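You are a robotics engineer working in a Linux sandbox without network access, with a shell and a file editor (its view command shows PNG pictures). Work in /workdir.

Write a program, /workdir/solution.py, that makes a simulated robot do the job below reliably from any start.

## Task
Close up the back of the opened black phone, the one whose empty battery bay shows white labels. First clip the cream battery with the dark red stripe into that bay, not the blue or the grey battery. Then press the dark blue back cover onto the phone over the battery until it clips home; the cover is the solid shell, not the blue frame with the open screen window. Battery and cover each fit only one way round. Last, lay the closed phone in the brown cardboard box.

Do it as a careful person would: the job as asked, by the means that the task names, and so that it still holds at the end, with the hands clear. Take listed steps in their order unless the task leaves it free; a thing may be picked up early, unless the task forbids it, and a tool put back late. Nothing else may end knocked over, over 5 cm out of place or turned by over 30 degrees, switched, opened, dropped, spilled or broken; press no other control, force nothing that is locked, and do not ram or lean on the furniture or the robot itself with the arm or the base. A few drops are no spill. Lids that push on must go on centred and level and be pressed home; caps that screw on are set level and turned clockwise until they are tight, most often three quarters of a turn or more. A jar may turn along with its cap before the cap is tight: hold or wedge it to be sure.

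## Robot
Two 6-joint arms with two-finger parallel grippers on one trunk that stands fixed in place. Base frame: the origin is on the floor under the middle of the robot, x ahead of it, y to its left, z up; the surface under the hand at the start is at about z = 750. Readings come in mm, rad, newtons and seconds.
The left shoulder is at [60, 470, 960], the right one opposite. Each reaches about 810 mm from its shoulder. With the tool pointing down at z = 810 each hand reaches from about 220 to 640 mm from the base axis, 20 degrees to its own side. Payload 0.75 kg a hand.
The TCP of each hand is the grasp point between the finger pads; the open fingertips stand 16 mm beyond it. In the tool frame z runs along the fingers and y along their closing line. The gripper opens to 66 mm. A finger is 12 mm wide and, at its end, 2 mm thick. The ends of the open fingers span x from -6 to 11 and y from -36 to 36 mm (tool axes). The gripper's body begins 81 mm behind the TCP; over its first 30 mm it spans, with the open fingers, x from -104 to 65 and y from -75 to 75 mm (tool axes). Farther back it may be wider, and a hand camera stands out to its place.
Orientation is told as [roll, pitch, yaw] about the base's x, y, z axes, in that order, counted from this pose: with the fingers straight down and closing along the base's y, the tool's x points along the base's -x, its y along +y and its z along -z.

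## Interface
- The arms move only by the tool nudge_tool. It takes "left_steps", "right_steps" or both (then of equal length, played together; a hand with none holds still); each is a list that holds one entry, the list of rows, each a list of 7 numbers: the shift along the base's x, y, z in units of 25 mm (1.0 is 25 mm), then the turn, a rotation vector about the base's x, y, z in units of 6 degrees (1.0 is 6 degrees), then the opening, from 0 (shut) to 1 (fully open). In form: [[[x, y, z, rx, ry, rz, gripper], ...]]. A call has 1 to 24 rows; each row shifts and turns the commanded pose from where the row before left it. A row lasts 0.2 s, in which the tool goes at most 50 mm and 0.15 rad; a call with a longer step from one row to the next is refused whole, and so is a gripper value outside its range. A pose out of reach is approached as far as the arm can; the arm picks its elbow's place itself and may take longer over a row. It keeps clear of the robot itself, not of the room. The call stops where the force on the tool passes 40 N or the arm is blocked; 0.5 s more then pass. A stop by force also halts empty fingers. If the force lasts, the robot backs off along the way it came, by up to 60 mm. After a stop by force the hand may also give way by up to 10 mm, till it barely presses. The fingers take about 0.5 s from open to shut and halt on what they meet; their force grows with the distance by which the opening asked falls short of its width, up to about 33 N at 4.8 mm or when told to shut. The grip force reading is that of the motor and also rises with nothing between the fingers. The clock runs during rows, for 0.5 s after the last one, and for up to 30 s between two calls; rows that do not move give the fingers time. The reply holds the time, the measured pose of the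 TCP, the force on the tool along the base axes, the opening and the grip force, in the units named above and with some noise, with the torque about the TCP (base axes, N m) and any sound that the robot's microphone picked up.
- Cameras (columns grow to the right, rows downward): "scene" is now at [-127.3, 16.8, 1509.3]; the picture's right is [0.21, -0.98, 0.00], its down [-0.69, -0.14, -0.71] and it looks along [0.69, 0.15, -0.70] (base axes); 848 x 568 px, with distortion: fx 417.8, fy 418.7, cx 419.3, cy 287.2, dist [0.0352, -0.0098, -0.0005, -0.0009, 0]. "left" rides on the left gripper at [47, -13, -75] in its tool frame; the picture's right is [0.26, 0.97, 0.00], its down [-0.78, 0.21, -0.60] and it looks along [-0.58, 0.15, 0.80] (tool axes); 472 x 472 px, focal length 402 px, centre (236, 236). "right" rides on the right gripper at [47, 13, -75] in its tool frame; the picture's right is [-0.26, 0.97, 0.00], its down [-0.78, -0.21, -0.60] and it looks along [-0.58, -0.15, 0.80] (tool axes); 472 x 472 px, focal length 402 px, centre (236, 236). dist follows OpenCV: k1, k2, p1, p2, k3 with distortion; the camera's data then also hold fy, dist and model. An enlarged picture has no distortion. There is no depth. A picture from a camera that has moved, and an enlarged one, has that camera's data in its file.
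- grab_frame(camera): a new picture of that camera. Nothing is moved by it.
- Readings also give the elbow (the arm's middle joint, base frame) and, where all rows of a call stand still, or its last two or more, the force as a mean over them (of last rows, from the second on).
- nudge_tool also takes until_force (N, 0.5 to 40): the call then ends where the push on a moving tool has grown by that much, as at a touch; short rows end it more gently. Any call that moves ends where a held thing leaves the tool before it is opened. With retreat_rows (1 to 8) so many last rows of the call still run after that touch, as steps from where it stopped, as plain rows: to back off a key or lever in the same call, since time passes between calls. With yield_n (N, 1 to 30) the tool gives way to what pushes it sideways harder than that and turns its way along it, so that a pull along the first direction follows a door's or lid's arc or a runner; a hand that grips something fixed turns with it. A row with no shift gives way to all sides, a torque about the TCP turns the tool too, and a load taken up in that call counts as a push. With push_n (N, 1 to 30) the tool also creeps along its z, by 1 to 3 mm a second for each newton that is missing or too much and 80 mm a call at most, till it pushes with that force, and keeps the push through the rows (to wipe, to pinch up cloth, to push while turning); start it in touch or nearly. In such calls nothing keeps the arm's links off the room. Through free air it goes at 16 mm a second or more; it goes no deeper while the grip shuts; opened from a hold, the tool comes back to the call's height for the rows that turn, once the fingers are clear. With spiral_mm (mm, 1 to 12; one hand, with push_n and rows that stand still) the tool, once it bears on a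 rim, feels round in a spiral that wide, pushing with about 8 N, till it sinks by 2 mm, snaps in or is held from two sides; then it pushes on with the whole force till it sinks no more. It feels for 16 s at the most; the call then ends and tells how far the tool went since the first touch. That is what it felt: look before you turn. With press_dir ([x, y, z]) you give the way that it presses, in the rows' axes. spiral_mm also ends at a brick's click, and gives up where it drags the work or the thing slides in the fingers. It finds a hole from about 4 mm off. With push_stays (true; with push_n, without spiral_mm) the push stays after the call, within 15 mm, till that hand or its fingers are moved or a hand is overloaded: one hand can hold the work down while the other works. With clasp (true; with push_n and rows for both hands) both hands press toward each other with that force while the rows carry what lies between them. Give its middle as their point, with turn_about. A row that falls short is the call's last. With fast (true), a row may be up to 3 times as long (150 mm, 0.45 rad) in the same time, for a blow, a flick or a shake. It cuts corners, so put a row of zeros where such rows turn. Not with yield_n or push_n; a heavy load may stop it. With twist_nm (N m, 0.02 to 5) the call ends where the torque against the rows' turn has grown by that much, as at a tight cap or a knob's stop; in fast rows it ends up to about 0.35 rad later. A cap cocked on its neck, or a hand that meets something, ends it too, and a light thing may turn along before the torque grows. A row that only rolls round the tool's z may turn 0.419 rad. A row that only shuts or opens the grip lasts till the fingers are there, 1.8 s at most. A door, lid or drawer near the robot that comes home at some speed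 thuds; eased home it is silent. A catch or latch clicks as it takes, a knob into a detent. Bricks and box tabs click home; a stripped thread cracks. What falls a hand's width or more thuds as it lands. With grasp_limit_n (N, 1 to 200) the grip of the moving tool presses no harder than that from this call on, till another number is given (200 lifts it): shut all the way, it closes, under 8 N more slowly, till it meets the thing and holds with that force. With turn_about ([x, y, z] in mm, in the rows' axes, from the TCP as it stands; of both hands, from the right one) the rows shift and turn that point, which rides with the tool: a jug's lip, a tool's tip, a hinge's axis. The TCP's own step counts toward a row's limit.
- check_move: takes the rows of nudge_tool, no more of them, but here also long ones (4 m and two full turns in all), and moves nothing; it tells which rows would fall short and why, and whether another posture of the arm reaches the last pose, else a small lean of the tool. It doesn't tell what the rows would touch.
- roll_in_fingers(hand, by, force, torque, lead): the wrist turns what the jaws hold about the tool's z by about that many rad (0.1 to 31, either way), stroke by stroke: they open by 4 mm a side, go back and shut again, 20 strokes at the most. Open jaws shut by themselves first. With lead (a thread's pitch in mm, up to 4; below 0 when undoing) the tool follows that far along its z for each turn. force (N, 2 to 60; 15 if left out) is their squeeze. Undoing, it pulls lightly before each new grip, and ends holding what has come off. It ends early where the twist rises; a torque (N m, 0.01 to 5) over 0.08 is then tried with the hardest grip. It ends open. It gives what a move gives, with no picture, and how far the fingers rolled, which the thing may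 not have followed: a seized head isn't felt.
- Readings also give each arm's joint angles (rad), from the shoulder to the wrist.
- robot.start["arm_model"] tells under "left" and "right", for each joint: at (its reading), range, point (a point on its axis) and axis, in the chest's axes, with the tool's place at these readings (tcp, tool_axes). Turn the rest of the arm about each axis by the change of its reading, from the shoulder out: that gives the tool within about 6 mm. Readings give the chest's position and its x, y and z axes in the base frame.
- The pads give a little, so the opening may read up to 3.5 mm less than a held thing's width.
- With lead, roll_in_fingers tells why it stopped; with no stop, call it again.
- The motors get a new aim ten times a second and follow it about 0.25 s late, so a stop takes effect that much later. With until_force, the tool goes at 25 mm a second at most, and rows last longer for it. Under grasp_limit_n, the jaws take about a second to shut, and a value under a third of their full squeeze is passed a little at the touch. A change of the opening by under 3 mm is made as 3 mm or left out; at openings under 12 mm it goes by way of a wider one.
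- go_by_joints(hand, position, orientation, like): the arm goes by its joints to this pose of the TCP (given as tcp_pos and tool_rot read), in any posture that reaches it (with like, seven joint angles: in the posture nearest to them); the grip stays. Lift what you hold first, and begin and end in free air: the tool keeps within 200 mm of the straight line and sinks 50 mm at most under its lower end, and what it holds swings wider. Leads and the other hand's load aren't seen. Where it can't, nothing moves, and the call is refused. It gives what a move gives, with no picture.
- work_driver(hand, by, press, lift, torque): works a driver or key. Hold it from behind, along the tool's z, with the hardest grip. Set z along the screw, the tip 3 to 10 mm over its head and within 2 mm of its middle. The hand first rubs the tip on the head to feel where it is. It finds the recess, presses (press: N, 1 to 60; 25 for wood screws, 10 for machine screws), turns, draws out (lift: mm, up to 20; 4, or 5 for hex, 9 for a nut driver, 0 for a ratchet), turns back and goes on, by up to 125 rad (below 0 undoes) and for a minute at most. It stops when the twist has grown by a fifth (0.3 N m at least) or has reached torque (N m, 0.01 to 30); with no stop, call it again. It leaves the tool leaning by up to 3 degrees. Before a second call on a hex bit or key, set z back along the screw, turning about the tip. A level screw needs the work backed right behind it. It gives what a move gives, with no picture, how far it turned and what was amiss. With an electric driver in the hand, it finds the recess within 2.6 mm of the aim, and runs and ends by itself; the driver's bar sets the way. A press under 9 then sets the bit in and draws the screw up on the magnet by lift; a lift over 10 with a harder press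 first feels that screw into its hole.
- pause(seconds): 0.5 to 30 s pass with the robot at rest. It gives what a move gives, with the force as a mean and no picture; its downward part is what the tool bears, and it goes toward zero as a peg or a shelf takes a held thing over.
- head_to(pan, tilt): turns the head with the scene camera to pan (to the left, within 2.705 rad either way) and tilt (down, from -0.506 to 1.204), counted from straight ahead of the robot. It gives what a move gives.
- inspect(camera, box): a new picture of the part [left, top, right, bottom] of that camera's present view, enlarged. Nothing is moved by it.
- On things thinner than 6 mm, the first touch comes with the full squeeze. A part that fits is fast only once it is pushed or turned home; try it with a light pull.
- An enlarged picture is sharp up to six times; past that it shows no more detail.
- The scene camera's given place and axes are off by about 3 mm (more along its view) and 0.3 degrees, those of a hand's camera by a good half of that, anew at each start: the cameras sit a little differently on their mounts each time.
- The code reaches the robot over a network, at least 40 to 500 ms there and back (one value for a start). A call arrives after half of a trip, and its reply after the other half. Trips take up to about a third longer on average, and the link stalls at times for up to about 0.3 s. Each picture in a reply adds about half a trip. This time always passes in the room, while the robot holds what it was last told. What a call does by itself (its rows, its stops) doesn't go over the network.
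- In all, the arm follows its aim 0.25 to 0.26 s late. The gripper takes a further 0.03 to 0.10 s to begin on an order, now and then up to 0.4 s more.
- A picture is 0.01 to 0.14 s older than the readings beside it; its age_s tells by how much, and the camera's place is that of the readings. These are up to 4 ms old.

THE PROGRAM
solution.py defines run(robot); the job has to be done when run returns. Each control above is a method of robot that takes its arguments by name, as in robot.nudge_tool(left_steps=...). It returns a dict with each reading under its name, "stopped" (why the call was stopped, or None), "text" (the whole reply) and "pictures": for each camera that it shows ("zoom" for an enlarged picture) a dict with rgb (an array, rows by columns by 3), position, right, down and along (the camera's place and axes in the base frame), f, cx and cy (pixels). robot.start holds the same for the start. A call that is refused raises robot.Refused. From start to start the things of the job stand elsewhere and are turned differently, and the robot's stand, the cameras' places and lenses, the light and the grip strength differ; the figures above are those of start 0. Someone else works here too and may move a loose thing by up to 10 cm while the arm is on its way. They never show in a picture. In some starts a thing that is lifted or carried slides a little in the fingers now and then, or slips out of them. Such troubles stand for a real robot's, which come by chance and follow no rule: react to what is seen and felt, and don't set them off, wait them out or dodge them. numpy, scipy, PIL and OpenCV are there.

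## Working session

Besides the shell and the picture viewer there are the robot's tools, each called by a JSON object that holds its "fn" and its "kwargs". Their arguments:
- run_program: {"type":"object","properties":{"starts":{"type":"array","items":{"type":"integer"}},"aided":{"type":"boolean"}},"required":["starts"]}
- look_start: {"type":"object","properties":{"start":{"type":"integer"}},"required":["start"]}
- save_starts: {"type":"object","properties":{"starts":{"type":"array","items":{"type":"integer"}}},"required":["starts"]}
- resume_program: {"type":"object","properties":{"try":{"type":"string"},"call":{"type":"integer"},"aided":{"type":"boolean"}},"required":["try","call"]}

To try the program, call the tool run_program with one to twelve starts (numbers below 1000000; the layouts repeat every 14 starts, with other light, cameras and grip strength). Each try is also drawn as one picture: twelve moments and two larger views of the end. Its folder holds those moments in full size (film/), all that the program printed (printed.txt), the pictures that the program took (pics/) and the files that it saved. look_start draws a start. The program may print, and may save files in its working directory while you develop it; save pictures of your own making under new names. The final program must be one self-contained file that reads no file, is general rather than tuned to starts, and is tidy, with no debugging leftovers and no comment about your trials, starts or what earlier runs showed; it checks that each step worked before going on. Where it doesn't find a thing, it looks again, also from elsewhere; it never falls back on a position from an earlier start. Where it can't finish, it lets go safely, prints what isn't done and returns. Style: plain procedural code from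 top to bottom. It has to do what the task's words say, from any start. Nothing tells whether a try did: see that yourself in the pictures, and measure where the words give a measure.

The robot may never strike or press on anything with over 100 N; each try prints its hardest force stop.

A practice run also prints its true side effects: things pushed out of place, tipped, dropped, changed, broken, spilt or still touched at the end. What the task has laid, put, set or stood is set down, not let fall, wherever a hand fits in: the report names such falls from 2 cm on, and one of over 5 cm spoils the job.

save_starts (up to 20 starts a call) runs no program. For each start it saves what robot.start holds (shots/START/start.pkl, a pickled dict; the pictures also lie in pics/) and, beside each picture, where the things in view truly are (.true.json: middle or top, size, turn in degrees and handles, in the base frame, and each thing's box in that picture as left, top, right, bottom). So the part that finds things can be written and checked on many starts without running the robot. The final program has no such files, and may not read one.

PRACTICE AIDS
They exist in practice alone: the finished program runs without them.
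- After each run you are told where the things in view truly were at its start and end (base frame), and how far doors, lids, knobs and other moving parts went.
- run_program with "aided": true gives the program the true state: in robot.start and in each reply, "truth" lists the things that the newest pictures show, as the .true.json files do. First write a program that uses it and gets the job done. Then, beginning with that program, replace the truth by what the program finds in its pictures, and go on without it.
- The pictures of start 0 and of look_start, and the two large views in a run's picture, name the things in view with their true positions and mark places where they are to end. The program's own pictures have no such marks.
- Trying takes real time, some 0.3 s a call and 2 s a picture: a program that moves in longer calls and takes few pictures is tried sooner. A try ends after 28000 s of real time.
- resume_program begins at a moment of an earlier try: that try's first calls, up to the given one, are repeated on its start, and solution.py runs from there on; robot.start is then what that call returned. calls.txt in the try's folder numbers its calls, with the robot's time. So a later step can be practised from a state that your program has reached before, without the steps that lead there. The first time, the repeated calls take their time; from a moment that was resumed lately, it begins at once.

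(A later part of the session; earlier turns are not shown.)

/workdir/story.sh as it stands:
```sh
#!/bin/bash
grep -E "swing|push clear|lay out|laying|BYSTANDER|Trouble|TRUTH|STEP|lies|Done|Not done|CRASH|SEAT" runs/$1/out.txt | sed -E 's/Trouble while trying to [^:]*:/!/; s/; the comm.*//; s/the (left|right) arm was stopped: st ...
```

{"fn": "run_program", "kwargs": {"starts": [61,62,63,64,65,66,67,68], "aided": true}}

```text
start 61: the program ran to its end; ended at 606 s after 395 calls; force stops 0; side effects: none; picture: runs/054_start61/film.png
truly, at the start (base frame, mm): opened keypad phone middle [358.0, -4.0, 756.0], turned 58.0 degrees; box for repaired phones top [532.0, -66.0, 752.0], turned 85.0 degrees; cream phone battery middle [350.0, -150.0, 788.0], turned 90.0 degrees; hot air heat knob middle [419.0, -302.0, 808.0], turned to -0.0 degrees (shut -120.0, open 120.0); small transformer middle [354.0, -151.0, 767.0], turned 90.0 degrees; hot air station middle [495.0, -316.0, 817.0], turned -90.0 degrees; hot air switch middle [424.0, -345.0, 807.0], turned to 12.0 degrees (shut 12.0, open -12.0); hot air handpiece middle [534.0, -238.0, 795.0], turned -180.0 degrees; phone back cover middle [350.0, 100.0, 781.0], turned 90.0 degrees; hot air cradle middle [543.0, -238.0, 780.0], turned 90.0 degrees; solder wire spool middle [366.0, 100.0, 763.0], turned 90.0 degrees; box for repaired phones middle [532.0, -66.0, 780.0], turned 85.0 degrees; hot air station flex middle [463.0, 68.0, 757.0]; hot air station plug middle [460.0, 300.0, 783.0], turned 90.0 degrees; grey phone battery middle [495.0, 150.0, 753.0], turned 172.0 degrees; blue phone battery middle [555.0, 125.0, 753.0], turned -160.0 degrees
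truly, at the end (base frame, mm): opened keypad phone middle [532.0, -87.0, 759.0], turned 81.0 degrees; box for repaired phones top [532.0, -66.0, 752.0], turned 85.0 degrees; green flux lid middle [280.0, 430.0, 771.0], turned 90.0 degrees; flux jar middle [280.0, 430.0, 762.0], turned 90.0 degrees; hot air heat knob middle [419.0, -302.0, 808.0], turned to -0.0 degrees (shut -120.0, open 120.0); hot air switch middle [424.0, -345.0, 807.0], turned to 12.0 degrees (shut 12.0, open -12.0); hot air station plug middle [460.0, 300.0, 783.0], turned 90.0 degrees; charging hub plug middle [460.0, 397.0, 783.0], turned 90.0 degrees; hot air station middle [495.0, -316.0, 817.0], turned -90.0 degrees; small transformer middle [354.0, -150.0, 767.0], turned 90.0 degrees; parts tray middle [280.0, 550.0, 759.0], turned 90.0 degrees; black phone charger middle [460.0, 494.0, 792.0], turned 90.0 degrees; solder wire spool middle [366.0, 100.0, 763.0], turned 90.0 degrees; hot air handpiece middle [534.0, -238.0, 795.0], turned -180.0 degrees; hot air cradle middle [543.0, -238.0, 780.0], turned 90.0 degrees; grey phone battery middle [495.0, 150.0, 753.0], turned 172.0 degrees
truly, parts that move: hot air heat knob turns from -120 (shut) to 120 (open) degrees: -0 at the start, -0 to -0 on the way, -0 at the end; hot air switch turns from 12 (shut) to -12 (open) degrees: 12 at the start, 12 to 12 on the way, 12 at the end

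start 62: the program ran to its end; ended at 735 s after 369 calls; force stops 0; side effects: none; picture: runs/054_start62/film.png
truly, at the start (base frame, mm): opened keypad phone middle [278.0, 25.0, 756.0], turned -129.0 degrees; box for repaired phones top [575.0, -22.0, 752.0], turned -77.0 degrees; phone back cover middle [350.0, 150.0, 781.0], turned 90.0 degrees; solder wire spool middle [366.0, 150.0, 763.0], turned 90.0 degrees; hot air station flex middle [463.0, 118.0, 757.0]; hot air station plug middle [460.0, 350.0, 783.0], turned 90.0 degrees; grey phone battery middle [495.0, 200.0, 753.0], turned 172.0 degrees; cream phone battery middle [350.0, -100.0, 788.0], turned 90.0 degrees; small transformer middle [354.0, -101.0, 767.0], turned 90.0 degrees; blue phone battery middle [555.0, 175.0, 753.0], turned -160.0 degrees; hot air heat knob middle [419.0, -252.0, 808.0], turned to -0.0 degrees (shut -120.0, open 120.0); charging hub plug middle [460.0, 447.0, 783.0], turned 90.0 degrees; cream socket adaptor middle [689.0, 233.0, 841.0], turned 80.0 degrees; hot air switch middle [424.0, -295.0, 807.0], turned to 12.0 degrees (shut 12.0, open -12.0); hot air station middle [495.0, -266.0, 817.0], turned -90.0 degrees; box for repaired phones middle [575.0, -22.0, 780.0], turned -77.0 degrees
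truly, at the end (base frame, mm): opened keypad phone middle [576.0, -40.0, 759.0], turned 105.0 degrees; box for repaired phones top [574.0, -22.0, 752.0], turned -77.0 degrees; hot air switch middle [424.0, -295.0, 807.0], turned to 12.0 degrees (shut 12.0, open -12.0); hot air heat knob middle [419.0, -252.0, 808.0], turned to -0.0 degrees (shut -120.0, open 120.0); green flux lid middle [280.0, 480.0, 771.0], turned 90.0 degrees; flux jar middle [280.0, 480.0, 762.0], turned 90.0 degrees; hot air station plug middle [460.0, 350.0, 783.0], turned 90.0 degrees; solder wire spool middle [366.0, 150.0, 763.0], turned 90.0 degrees; hot air station middle [495.0, -266.0, 817.0], turned -90.0 degrees; charging hub plug middle [460.0, 447.0, 783.0], turned 90.0 degrees; small transformer middle [354.0, -101.0, 767.0], turned 90.0 degrees; parts tray middle [280.0, 600.0, 759.0], turned 90.0 degrees; grey phone battery middle [495.0, 200.0, 753.0], turned 172.0 degrees; hot air station flex middle [463.0, 118.0, 757.0]; hot air handpiece middle [534.0, -188.0, 795.0], turned -180.0 degrees; hot air cradle middle [543.0, -188.0, 780.0], turned 90.0 degrees
truly, parts that move: hot air heat knob turns from -120 (shut) to 120 (open) degrees: -0 at the start, -0 to -0 on the way, -0 at the end; hot air switch turns from 12 (shut) to -12 (open) degrees: 12 at the start, 12 to 12 on the way, 12 at the end

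start 63: the program ran to its end; ended at 1351 s after 662 calls; force stops 0; side effects: done box was pushed out of place; picture: runs/054_start63/film.png
truly, at the start (base frame, mm): opened keypad phone middle [319.0, 0.0, 756.0], turned -130.0 degrees; box for repaired phones top [554.0, 12.0, 752.0], turned -3.0 degrees; cream phone battery middle [350.0, -100.0, 788.0], turned 90.0 degrees; small transformer middle [354.0, -101.0, 767.0], turned 90.0 degrees; phone back cover middle [350.0, 150.0, 781.0], turned 90.0 degrees; hot air station plug middle [460.0, 350.0, 783.0], turned 90.0 degrees; solder wire spool middle [366.0, 150.0, 763.0], turned 90.0 degrees; grey phone battery middle [495.0, 200.0, 753.0], turned 172.0 degrees; hot air heat knob middle [419.0, -252.0, 808.0], turned to -0.0 degrees (shut -120.0, open 120.0); hot air station flex middle [463.0, 118.0, 757.0]; blue phone battery middle [555.0, 175.0, 753.0], turned -160.0 degrees; hot air switch middle [424.0, -295.0, 807.0], turned to 12.0 degrees (shut 12.0, open -12.0); hot air station middle [495.0, -266.0, 817.0], turned -90.0 degrees; hot air handpiece middle [534.0, -188.0, 795.0], turned -180.0 degrees; charging hub plug middle [460.0, 447.0, 783.0], turned 90.0 degrees; cream socket adaptor middle [689.0, 233.0, 841.0], turned 80.0 degrees
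truly, at the end (base frame, mm): opened keypad phone middle [272.0, -26.0, 756.0], turned -1.0 degrees; box for repaired phones top [435.0, -31.0, 771.0], turned -30.0 degrees; hot air switch middle [424.0, -295.0, 807.0], turned to 12.0 degrees (shut 12.0, open -12.0); hot air heat knob middle [419.0, -252.0, 808.0], turned to -0.0 degrees (shut -120.0, open 120.0); green flux lid middle [280.0, 480.0, 771.0], turned 90.0 degrees; flux jar middle [280.0, 480.0, 762.0], turned 90.0 degrees; hot air station plug middle [460.0, 350.0, 783.0], turned 90.0 degrees; solder wire spool middle [364.0, 150.0, 763.0], turned 89.0 degrees; hot air station middle [495.0, -266.0, 817.0], turned -90.0 degrees; charging hub plug middle [460.0, 447.0, 783.0], turned 90.0 degrees; small transformer middle [354.0, -101.0, 767.0], turned 90.0 degrees; parts tray middle [280.0, 600.0, 759.0], turned 90.0 degrees; grey phone battery middle [495.0, 200.0, 753.0], turned 172.0 degrees; hot air station flex middle [459.0, 117.0, 757.0]; phone back cover middle [272.0, -26.0, 759.0], turned 0.0 degrees; hot air handpiece middle [534.0, -188.0, 795.0], turned -180.0 degrees
truly, parts that move: hot air heat knob turns from -120 (shut) to 120 (open) degrees: -0 at the start, -0 to -0 on the way, -0 at the end; hot air switch turns from 12 (shut) to -12 (open) degrees: 12 at the start, 12 to 12 on the way, 12 at the end

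start 64: the program ran to its end; ended at 967 s after 440 calls; force stops 0; side effects: none; picture: runs/054_start64/film.png
truly, at the start (base frame, mm): opened keypad phone middle [268.0, -12.0, 756.0], turned 107.0 degrees; box for repaired phones top [574.0, -39.0, 752.0], turned 174.0 degrees; cream phone battery middle [350.0, -150.0, 788.0], turned 90.0 degrees; small transformer middle [354.0, -151.0, 767.0], turned 90.0 degrees; phone back cover middle [350.0, 100.0, 781.0], turned 90.0 degrees; hot air heat knob middle [419.0, -302.0, 808.0], turned to -0.0 degrees (shut -120.0, open 120.0); solder wire spool middle [366.0, 100.0, 763.0], turned 90.0 degrees; hot air switch middle [424.0, -345.0, 807.0], turned to 12.0 degrees (shut 12.0, open -12.0); hot air station middle [495.0, -316.0, 817.0], turned -90.0 degrees; hot air station flex middle [463.0, 68.0, 757.0]; hot air handpiece middle [534.0, -238.0, 795.0], turned -180.0 degrees; grey phone battery middle [495.0, 150.0, 753.0], turned 172.0 degrees; hot air station plug middle [460.0, 300.0, 783.0], turned 90.0 degrees; hot air cradle middle [543.0, -238.0, 780.0], turned 90.0 degrees; box for repaired phones middle [574.0, -39.0, 780.0], turned 174.0 degrees; blue phone battery middle [555.0, 125.0, 753.0], turned -160.0 degrees
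truly, at the end (base frame, mm): opened keypad phone middle [557.0, -32.0, 759.0], turned 97.0 degrees; box for repaired phones top [573.0, -39.0, 752.0], turned 174.0 degrees; green flux lid middle [280.0, 430.0, 771.0], turned 90.0 degrees; hot air heat knob middle [419.0, -302.0, 808.0], turned to -0.0 degrees (shut -120.0, open 120.0); flux jar middle [280.0, 430.0, 762.0], turned 90.0 degrees; hot air switch middle [424.0, -345.0, 807.0], turned to 12.0 degrees (shut 12.0, open -12.0); hot air station plug middle [460.0, 300.0, 783.0], turned 90.0 degrees; charging hub plug middle [460.0, 397.0, 783.0], turned 90.0 degrees; hot air station middle [495.0, -316.0, 817.0], turned -90.0 degrees; small transformer middle [354.0, -151.0, 767.0], turned 90.0 degrees; parts tray middle [280.0, 550.0, 759.0], turned 90.0 degrees; black phone charger middle [460.0, 494.0, 792.0], turned 90.0 degrees; solder wire spool middle [366.0, 100.0, 763.0], turned 90.0 degrees; hot air handpiece middle [534.0, -238.0, 795.0], turned -180.0 degrees; hot air cradle middle [543.0, -238.0, 780.0], turned 90.0 degrees; grey phone battery middle [495.0, 150.0, 753.0], turned 172.0 degrees
truly, parts that move: hot air heat knob turns from -120 (shut) to 120 (open) degrees: -0 at the start, -0 to -0 on the way, -0 at the end; hot air switch turns from 12 (shut) to -12 (open) degrees: 12 at the start, 12 to 12 on the way, 12 at the end

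start 65: the program ran to its end; ended at 564 s after 333 calls; force stops 0; side effects: none; picture: runs/054_start65/film.png
truly, at the start (base frame, mm): opened keypad phone middle [287.0, 9.0, 756.0], turned -37.0 degrees; box for repaired phones top [557.0, -8.0, 752.0], turned -63.0 degrees; phone back cover middle [350.0, 150.0, 781.0], turned 90.0 degrees; cream phone battery middle [350.0, -100.0, 788.0], turned 90.0 degrees; solder wire spool middle [366.0, 150.0, 763.0], turned 90.0 degrees; small transformer middle [354.0, -101.0, 767.0], turned 90.0 degrees; hot air heat knob middle [419.0, -252.0, 808.0], turned to -0.0 degrees (shut -120.0, open 120.0); hot air station plug middle [460.0, 350.0, 783.0], turned 90.0 degrees; hot air station flex middle [463.0, 118.0, 757.0]; grey phone battery middle [495.0, 200.0, 753.0], turned 172.0 degrees; hot air switch middle [424.0, -295.0, 807.0], turned to 12.0 degrees (shut 12.0, open -12.0); hot air station middle [495.0, -266.0, 817.0], turned -90.0 degrees; blue phone battery middle [555.0, 175.0, 753.0], turned -160.0 degrees; hot air handpiece middle [534.0, -188.0, 795.0], turned -180.0 degrees; charging hub plug middle [460.0, 447.0, 783.0], turned 90.0 degrees; hot air cradle middle [543.0, -188.0, 780.0], turned 90.0 degrees
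truly, at the end (base frame, mm): opened keypad phone middle [564.0, -22.0, 759.0], turned 117.0 degrees; box for repaired phones top [557.0, -9.0, 752.0], turned -63.0 degrees; hot air switch middle [424.0, -295.0, 807.0], turned to 12.0 degrees (shut 12.0, open -12.0); hot air heat knob middle [419.0, -252.0, 808.0], turned to -0.0 degrees (shut -120.0, open 120.0); green flux lid middle [280.0, 480.0, 771.0], turned 90.0 degrees; flux jar middle [280.0, 480.0, 762.0], turned 90.0 degrees; hot air station plug middle [460.0, 350.0, 783.0], turned 90.0 degrees; solder wire spool middle [366.0, 150.0, 763.0], turned 90.0 degrees; hot air station middle [495.0, -266.0, 817.0], turned -90.0 degrees; small transformer middle [354.0, -100.0, 767.0], turned 90.0 degrees; parts tray middle [280.0, 600.0, 759.0], turned 90.0 degrees; grey phone battery middle [495.0, 200.0, 753.0], turned 172.0 degrees; hot air station flex middle [463.0, 118.0, 757.0]; hot air handpiece middle [534.0, -188.0, 795.0], turned -180.0 degrees; hot air cradle middle [543.0, -188.0, 780.0], turned 90.0 degrees; blue phone battery middle [555.0, 175.0, 753.0], turned -160.0 degrees
truly, parts that move: hot air heat knob turns from -120 (shut) to 120 (open) degrees: -0 at the start, -0 to -0 on the way, -0 at the end; hot air switch turns from 12 (shut) to -12 (open) degrees: 12 at the start, 12 to 12 on the way, 12 at the end

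start 66: the program ran to its end; ended at 624 s after 362 calls; force stops 0; side effects: none; picture: runs/054_start66/film.png
truly, at the start (base frame, mm): opened keypad phone middle [263.0, 4.0, 756.0], turned 125.0 degrees; box for repaired phones top [550.0, 38.0, 752.0], turned -180.0 degrees; cream phone battery middle [350.0, -100.0, 788.0], turned 90.0 degrees; small transformer middle [354.0, -101.0, 767.0], turned 90.0 degrees; phone back cover middle [350.0, 150.0, 781.0], turned 90.0 degrees; hot air station plug middle [460.0, 350.0, 783.0], turned 90.0 degrees; hot air heat knob middle [419.0, -252.0, 808.0], turned to -0.0 degrees (shut -120.0, open 120.0); solder wire spool middle [366.0, 150.0, 763.0], turned 90.0 degrees; grey phone battery middle [495.0, 200.0, 753.0], turned 172.0 degrees; hot air station flex middle [463.0, 118.0, 757.0]; hot air switch middle [424.0, -295.0, 807.0], turned to 12.0 degrees (shut 12.0, open -12.0); hot air station middle [495.0, -266.0, 817.0], turned -90.0 degrees; blue phone battery middle [555.0, 175.0, 753.0], turned -160.0 degrees; hot air handpiece middle [534.0, -188.0, 795.0], turned -180.0 degrees; charging hub plug middle [460.0, 447.0, 783.0], turned 90.0 degrees; cream socket adaptor middle [689.0, 233.0, 841.0], turned 80.0 degrees
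truly, at the end (base frame, mm): opened keypad phone middle [536.0, 29.0, 759.0], turned -99.0 degrees; box for repaired phones top [550.0, 38.0, 752.0], turned -180.0 degrees; hot air switch middle [424.0, -295.0, 807.0], turned to 12.0 degrees (shut 12.0, open -12.0); hot air heat knob middle [419.0, -252.0, 808.0], turned to -0.0 degrees (shut -120.0, open 120.0); green flux lid middle [280.0, 480.0, 771.0], turned 90.0 degrees; flux jar middle [280.0, 480.0, 762.0], turned 90.0 degrees; hot air station plug middle [460.0, 350.0, 783.0], turned 90.0 degrees; solder wire spool middle [366.0, 150.0, 763.0], turned 90.0 degrees; hot air station middle [495.0, -266.0, 817.0], turned -90.0 degrees; charging hub plug middle [460.0, 447.0, 783.0], turned 90.0 degrees; small transformer middle [354.0, -100.0, 767.0], turned 90.0 degrees; grey phone battery middle [495.0, 200.0, 753.0], turned 172.0 degrees; parts tray middle [280.0, 600.0, 759.0], turned 90.0 degrees; hot air station flex middle [463.0, 118.0, 757.0]; hot air handpiece middle [534.0, -188.0, 795.0], turned -180.0 degrees; hot air cradle middle [543.0, -188.0, 780.0], turned 90.0 degrees
truly, parts that move: hot air heat knob turns from -120 (shut) to 120 (open) degrees: -0 at the start, -0 to -0 on the way, -0 at the end; hot air switch turns from 12 (shut) to -12 (open) degrees: 12 at the start, 12 to 12 on the way, 12 at the end

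start 67: the program ran to its end; ended at 673 s after 349 calls; force stops 0; side effects: none; picture: runs/054_start67/film.png
truly, at the start (base frame, mm): opened keypad phone middle [358.0, -21.0, 756.0], turned 92.0 degrees; box for repaired phones top [593.0, -57.0, 758.0], turned -21.0 degrees; phone back cover middle [400.0, 100.0, 781.0], turned 90.0 degrees; solder wire spool middle [416.0, 100.0, 763.0], turned 90.0 degrees; hot air station flex middle [513.0, 67.0, 758.0]; grey phone battery middle [545.0, 150.0, 753.0], turned 172.0 degrees; hot air station plug middle [510.0, 300.0, 783.0], turned 90.0 degrees; blue phone battery middle [605.0, 125.0, 753.0], turned -160.0 degrees; charging hub plug middle [510.0, 397.0, 783.0], turned 90.0 degrees; cream phone battery middle [400.0, -150.0, 788.0], turned 90.0 degrees; box for repaired phones middle [594.0, -57.0, 785.0], turned -21.0 degrees; small transformer middle [404.0, -151.0, 767.0], turned 90.0 degrees; green flux lid middle [330.0, 430.0, 771.0], turned 90.0 degrees; flux jar middle [330.0, 430.0, 762.0], turned 90.0 degrees; cream socket adaptor middle [739.0, 183.0, 841.0], turned 80.0 degrees; hot air heat knob middle [469.0, -302.0, 808.0], turned to -0.0 degrees (shut -120.0, open 120.0)
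truly, at the end (base frame, mm): opened keypad phone middle [576.0, -57.0, 764.0], turned -20.0 degrees; box for repaired phones top [593.0, -58.0, 757.0], turned -22.0 degrees; green flux lid middle [330.0, 430.0, 771.0], turned 90.0 degrees; flux jar middle [330.0, 430.0, 762.0], turned 90.0 degrees; hot air heat knob middle [469.0, -302.0, 808.0], turned to -0.0 degrees (shut -120.0, open 120.0); hot air switch middle [474.0, -345.0, 807.0], turned to 12.0 degrees (shut 12.0, open -12.0); small transformer middle [404.0, -150.0, 767.0], turned 90.0 degrees; hot air station plug middle [510.0, 300.0, 783.0], turned 90.0 degrees; parts tray middle [330.0, 550.0, 759.0], turned 90.0 degrees; charging hub plug middle [510.0, 397.0, 783.0], turned 90.0 degrees; hot air station middle [545.0, -316.0, 817.0], turned -90.0 degrees; solder wire spool middle [400.0, 82.0, 763.0], turned 94.0 degrees; black phone charger middle [510.0, 494.0, 792.0], turned 90.0 degrees; hot air handpiece middle [584.0, -238.0, 795.0], turned -180.0 degrees; grey phone battery middle [545.0, 150.0, 753.0], turned 172.0 degrees; hot air cradle middle [593.0, -238.0, 780.0], turned 90.0 degrees
truly, parts that move: hot air heat knob turns from -120 (shut) to 120 (open) degrees: -0 at the start, -0 to -0 on the way, -0 at the end; hot air switch turns from 12 (shut) to -12 (open) degrees: 12 at the start, 12 to 12 on the way, 12 at the end

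start 68: the program ran to its end; ended at 866 s after 392 calls; force stops 0; side effects: none; picture: runs/054_start68/film.png
truly, at the start (base frame, mm): opened keypad phone middle [297.0, 64.0, 756.0], turned 76.0 degrees; box for repaired phones top [535.0, 0.0, 752.0], turned 96.0 degrees; cream phone battery middle [350.0, -100.0, 788.0], turned 90.0 degrees; phone back cover middle [350.0, 150.0, 781.0], turned 90.0 degrees; small transformer middle [354.0, -101.0, 767.0], turned 90.0 degrees; solder wire spool middle [366.0, 150.0, 763.0], turned 90.0 degrees; hot air heat knob middle [419.0, -252.0, 808.0], turned to -0.0 degrees (shut -120.0, open 120.0); hot air station flex middle [463.0, 118.0, 757.0]; hot air switch middle [424.0, -295.0, 807.0], turned to 12.0 degrees (shut 12.0, open -12.0); hot air station middle [495.0, -266.0, 817.0], turned -90.0 degrees; grey phone battery middle [495.0, 200.0, 753.0], turned 172.0 degrees; hot air station plug middle [460.0, 350.0, 783.0], turned 90.0 degrees; hot air handpiece middle [534.0, -188.0, 795.0], turned -180.0 degrees; box for repaired phones middle [535.0, 0.0, 780.0], turned 96.0 degrees; blue phone battery middle [555.0, 175.0, 753.0], turned -160.0 degrees; hot air cradle middle [543.0, -188.0, 780.0], turned 90.0 degrees
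truly, at the end (base frame, mm): opened keypad phone middle [539.0, -31.0, 759.0], turned 93.0 degrees; box for repaired phones top [535.0, 0.0, 752.0], turned 96.0 degrees; hot air switch middle [424.0, -295.0, 807.0], turned to 12.0 degrees (shut 12.0, open -12.0); green flux lid middle [280.0, 480.0, 771.0], turned 90.0 degrees; hot air heat knob middle [419.0, -252.0, 808.0], turned to -0.0 degrees (shut -120.0, open 120.0); flux jar middle [280.0, 480.0, 762.0], turned 90.0 degrees; hot air station plug middle [460.0, 350.0, 783.0], turned 90.0 degrees; solder wire spool middle [366.0, 150.0, 763.0], turned 90.0 degrees; hot air station middle [495.0, -266.0, 817.0], turned -90.0 degrees; small transformer middle [355.0, -101.0, 767.0], turned 90.0 degrees; parts tray middle [280.0, 600.0, 759.0], turned 90.0 degrees; grey phone battery middle [495.0, 200.0, 753.0], turned 172.0 degrees; hot air station flex middle [463.0, 118.0, 757.0]; hot air handpiece middle [534.0, -188.0, 795.0], turned -180.0 degrees; hot air cradle middle [543.0, -188.0, 780.0], turned 90.0 degrees; blue phone battery middle [555.0, 175.0, 753.0], turned -160.0 degrees
truly, parts that move: hot air heat knob turns from -120 (shut) to 120 (open) degrees: -0 at the start, -0 to -0 on the way, -0 at the end; hot air switch turns from 12 (shut) to -12 (open) degrees: 12 at the start, 12 to 12 on the way, 12 at the end
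```

```bash
cd /workdir; python3 sum.py 054 12 | cut -c1-220; ./story.sh 054_start63 200 | head -120
```

```text
== 054_start61 395 605.7 s nu reach: 0 troubles: 3 DONE
! #71 FORCED SLIP
 TRUTH phone[279, -37, 756] y-91 t1 battery[327, -104, 753] y-72 t0 cover[350, 100, 781] y0 t0
 SEAT battery [0.5 -2.2 8.3] [0.1 -1.4 -1.1] true [-2 -2 8] y-1 t1
! #153 the battery did not clip in
 TRUTH phone[284, -32, 756] y-93 t1 battery[266, -217, 753] y-60 t0 cover[350, 100, 781] y0 t0
 SEAT battery [0.6 -0.2 2] [0.4 -3.7 0.3] true [0 0 2] y1 t1
! #258 FORCED SLIP
 TRUTH phone[286, -30, 756] y-93 t1 battery[285, -52, 758] y-92 t1 cover[277, 68, 760] y-100 t6
 SEAT cover [1.1 -0] true [0 -0 2] y-1 t1
 lies [14.2 -0.4 -42] [0.2 -0.9 86.3]
== 054_start62 369 735.0 s nu reach: 1 troubles: 2 DONE
! #62 FORCED SLIP
 TRUTH phone[272, -19, 756] y-89 t1 cover[350, 150, 781] y0 t0 battery[338, -63, 753] y-5 t0
 SEAT battery [0.5 -0.1 1.1] [1 -2.9 -1.1] true [0 1 2] y-1 t1
! #220 FORCED SLIP
 TRUTH phone[275, -17, 756] y-89 t1 cover[276, 92, 760] y-82 t5 battery[276, -38, 758] y-90 t1
 SEAT cover [6.1 -0.2] true [-1 0 4] y0 t3
 SEAT cover [-2.1 -0.4] true [1 -0 2] y0 t1
 SEAT cover [-0.2 -0.4] true [0 0 2] y0 t1
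 lies [16.7 -2 -42.9] [-0.4 -1.1 93.3]
== 054_start63 662 1351.2 s n reach: 0 troubles: 10 NOT DONE
! #72 FORCED SLIP
 TRUTH phone[271, -37, 756] y-91 t1 battery[282, -82, 763] y-72 t1 cover[350, 150, 781] y0 t0
 SEAT battery [0.2 -0 1.2] [0.4 -2.8 -0.4] true [-1 0 2] y0 t1
! #199 FORCED SLIP
 TRUTH phone[274, -34, 756] y-91 t1 battery[274, -56, 758] y-91 t1 cover[263, 51, 760] y-91 t6
 SEAT cover [-1.6 -0] true [-0 -0 2] y0 t1
 SEAT cover [-0.1 0] true [-1 -0 2] y0 t1
! #338 the closed phone is not where the left hand expects it
 TRUTH phone[551, 11, 766] y-190 t8 battery[529, 15, 765] y-190 t8 cover[551, 11, 769] y-190 t8
! #392 the closed phone is not where the left hand expects it
 TRUTH phone[543, 14, 765] y-190 t7 battery[521, 18, 764] y-190 t7 cover[543, 14, 768] y-190 t7
! #434 the closed phone is not where the left hand expects it
== 054_start64 440 966.7 s nu reach: 0 troubles: 4 DONE
! #66 FORCED SLIP
 TRUTH phone[276, -35, 756] y-90 t1 battery[304, -102, 760] y-49 t16 cover[350, 100, 781] y0 t0
 SEAT battery [0.3 -0 1.3] [0.9 -2.9 -0.3] true [-1 0 2] y0 t1
! #211 FORCED SLIP
 TRUTH phone[280, -32, 756] y-90 t1 battery[280, -53, 758] y-90 t1 cover[301, 83, 759] y-64 t8
! #239 the cover is nowhere to be seen
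 SEAT cover [0.4 -0.3] true [1 1 2] y1 t1
 SEAT cover [0.4 -0.3] true [-1 0 2] y1 t1
 lies [11.5 -7.4 -45] [0.5 -0.3 -166.7]
== 054_start65 333 564.3 s nu reach: 0 troubles: 2 DONE
! #64 FORCED SLIP
 TRUTH phone[269, -29, 756] y-90 t1 cover[350, 150, 781] y0 t0 battery[298, -90, 761] y-51 t17
 SEAT battery [0.7 0.1 1.5] [0.4 -3.7 -0.3] true [1 0 2] y0 t1
! #191 FORCED SLIP
 TRUTH phone[272, -26, 756] y-91 t1 cover[265, 21, 762] y-96 t9 battery[271, -47, 758] y-91 t1
 SEAT cover [-0.9 -0] true [1 0 2] y-1 t1
 SEAT cover [-1 0.1] true [-1 0 2] y-1 t1
 lies [-16.6 1.9 -45.7] [-0.9 -0.6 -91]
== 054_start66 362 624.4 s nu reach: 0 troubles: 4 DONE
! #70 FORCED SLIP
 TRUTH phone[275, -3, 756] y-90 t1 battery[297, -86, 753] y0 t0 cover[350, 150, 781] y0 t0
 SEAT battery [0.4 -0.1 1.2] [-0.1 -3.6 -0] true [-0 -0 2] y-0 t1
! #172 FORCED SLIP
 TRUTH phone[278, 2, 756] y-89 t1 battery[278, -20, 758] y-89 t1 cover[264, 39, 762] y-88 t10
 SEAT cover [-1.9 0.1] true [1 -0 2] y1 t1
 SEAT cover [-0.2 0.1] true [0 0 2] y-0 t1
! #293 left STOP SLIP
 TRUTH phone[317, -1, 756] y-109 t1 battery[310, -21, 758] y-109 t1 cover[317, 0, 759] y-108 t1
! #320 left STOP SLIP
 TRUTH phone[355, 6, 756] y-124 t1 battery[343, -13, 758] y-124 t1 cover[355, 6, 759] y-123 t1
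 lies [-8.2 -10 -42.9] [-0.3 0.8 170.5]
== 054_start67 349 672.9 s nu reach: 0 troubles: 3 DONE
! #64 FORCED SLIP
 TRUTH phone[276, -30, 756] y-90 t1 cover[400, 100, 781] y0 t0 battery[314, -103, 758] y-86 t13
! #86 right STOP SLIP
 TRUTH phone[276, -30, 756] y-90 t1 cover[400, 100, 781] y0 t0 battery[306, -104, 759] y-93 t12
 SEAT battery [0.1 -0 0.7] [0.4 -3.1 0.1] true [0 0 2] y0 t1
! #205 FORCED SLIP
 TRUTH phone[279, -28, 756] y-90 t1 cover[357, 83, 767] y-37 t33 battery[279, -50, 758] y-90 t1
 BYSTANDER solder wire spool # 221 [416 100 763 90] -> [400 82 763 94]
 SEAT cover [1.3 -0.4] true [1 0 2] y0 t1
 SEAT cover [1.3 -0.5] true [-0 -0 2] y0 t1
 BYSTANDER box for repaired phones # 336 [594 -57 785 -21] -> [591 -56 783 -21]
 BYSTANDER box for repaired phones # 344 [591 -56 783 -21] -> [594 -58 782 -22]
== 054_start68 392 866.1 s nu reach: 0 troubles: 4 DONE
! #77 FORCED SLIP
 TRUTH phone[272, -29, 756] y-90 t1 battery[351, -63, 753] y-2 t0 cover[350, 150, 781] y0 t0
! #99 the battery has been moved
 SEAT battery [-0 -0.4 0.7] [-0.1 -3 -0.1] true [0 -1 2] y0 t1
! #251 FORCED SLIP
 TRUTH phone[273, -28, 756] y-90 t1 battery[273, -49, 758] y-90 t1 cover[264, 59, 760] y-90 t6
 SEAT cover [-1.8 -0.3] true [0 0 2] y0 t1
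 SEAT cover [-0.3 -0.3] true [-1 0 2] y0 t1
 lies [16.7 -1.4 -42.3] [-0.4 -1.3 87.1]
 STEP find the things
 STEP clip the battery into the phone
 lay out phone right [270. -30. 760.5] rpy [ 0. 0. -90.] [-3.2 0. 10.4]
! FORCED the held thing left the tool
 TRUTH phone[271, -37, 756] yaw -91 tilt 1 battery[282, -82, 763] yaw -72 tilt 1 cover[350, 150, 781] yaw 0 tilt 0
 lay out battery right [ 265. -175. 755.] rpy [ 0. 0. -60.] [-15.9 0. 13.6]
 SEAT battery [ 0.2 -0. 1.2] rpy [ 0.4 -2.8 -0.4] true [-1. 0. 2.] yaw 0 tilt 1
 SEAT battery [ 0.4 -0.1 1.4] rpy [ 0.5 -3.1 -0.3] true [-0. 0. 2.] yaw 0 tilt 1
 STEP press the back cover home
! FORCED the held thing left the tool
 TRUTH phone[274, -34, 756] yaw -91 tilt 1 battery[274, -56, 758] yaw -91 tilt 1 cover[263, 51, 760] yaw -91 tilt 6
 lay out cover left [260. 185. 757.] rpy [ 0. 0. -75.] [-3.2 0. 11.4]
 SEAT cover [5. 5.5 0.1] rpy [-0. 1.4 0.3] [-1.6 -0. ] true [-0. -0. 2.] yaw 0 tilt 1
 SEAT cover [-0.3 -0.2 -0.6] rpy [0. 0.7 0.1] [-0.1 0. ] true [-1. -0. 2.] yaw 0 tilt 1
 STEP lay the phone in the box
 laying left [-11.3 -7.6 -46.9] rpy [ 0. 31. 173.3] 0 [0.87, 1.099, 0.825, -0.449, 0.81, -2.261]
! the closed phone is not where the left hand expects it
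 TRUTH phone[551, 11, 766] yaw -190 tilt 8 battery[529, 15, 765] yaw -190 tilt 8 cover[551, 11, 769] yaw -190 tilt 8
 laying left [ 11.3 7.6 -46.9] rpy [-0. 31. -6.8] 0 [0.875, 1.103, 0.816, -0.464, 0.828, -2.248]
! the closed phone is not where the left hand expects it
 TRUTH phone[543, 14, 765] yaw -190 tilt 7 battery[521, 18, 764] yaw -190 tilt 7 cover[543, 14, 768] yaw -190 tilt 7
 laying left [-11.3 -7.6 -46.9] rpy [ 0. 31. 173.3] 0 [0.874, 1.096, 0.831, -0.461, 0.818, -2.25]
! the closed phone is not where the left hand expects it
 TRUTH phone[543, 12, 786] yaw -190 tilt 30 battery[524, 15, 777] yaw -191 tilt 30 cover[542, 12, 788] yaw -190 tilt 30
 laying left [-11.3 -7.6 -46.9] rpy [ 0. 31. 173.3] 0 [0.874, 1.096, 0.831, -0.462, 0.818, -2.25]
! the closed phone is not where the left hand expects it
 TRUTH phone[548, 12, 783] yaw -191 tilt 27 battery[528, 15, 775] yaw -191 tilt 27 cover[547, 12, 786] yaw -190 tilt 27
 laying left [-11.3 -7.6 -46.9] rpy [ 0. 31. 173.3] 0 [0.874, 1.096, 0.831, -0.462, 0.82, -2.25]
! the closed phone is not where the left hand expects it
 TRUTH phone[543, 15, 783] yaw -190 tilt 27 battery[523, 18, 775] yaw -190 tilt 27 cover[542, 15, 786] yaw -190 tilt 27
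 laying left [-11.3 -7.6 -46.9] rpy [ 0. 31. 173.3] 0 [0.875, 1.095, 0.833, -0.466, 0.819, -2.243]
 BYSTANDER box for repaired phones # 553 [554. 12. 780. -3.] -> [551. 13. 780. -3.]
! the closed phone is not where the left hand expects it
 TRUTH phone[543, 14, 769] yaw -191 tilt 12 battery[522, 18, 767] yaw -191 tilt 12 cover[543, 15, 772] yaw -190 tilt 12
 laying left [ 11.3 7.6 -46.9] rpy [-0. 31. -6.7] 0 [0.875, 1.089, 0.844, -0.463, 0.813, -2.249]
! the closed phone is not where the left hand expects it
 TRUTH phone[542, 15, 759] yaw -190 tilt 1 battery[521, 19, 761] yaw -191 tilt 1 cover[542, 15, 763] yaw -190 tilt 1
 BYSTANDER box for repaired phones # 606 [551. 13. 780. -3.] -> [547. 15. 780. -3.]
 laying left [ 11.3 7.6 -46.9] rpy [ 0. 31. -7.2] 0 [0.878, 1.074, 0.875, -0.471, 0.8, -2.232]
! the closed phone is not where the left hand expects it
 TRUTH phone[538, 15, 764] yaw -190 tilt 6 battery[517, 19, 764] yaw -191 tilt 6 cover[538, 15, 767] yaw -190 tilt 6
Not done: lay the phone in the box
 BYSTANDER box for repaired phones # 652 [547. 15. 780. -3.] -> [ 379. 15. 853. -178.]
 BYSTANDER box for repaired phones # 661 [ 379. 15. 853. -178.] -> [412. -20. 825. -27.]
```

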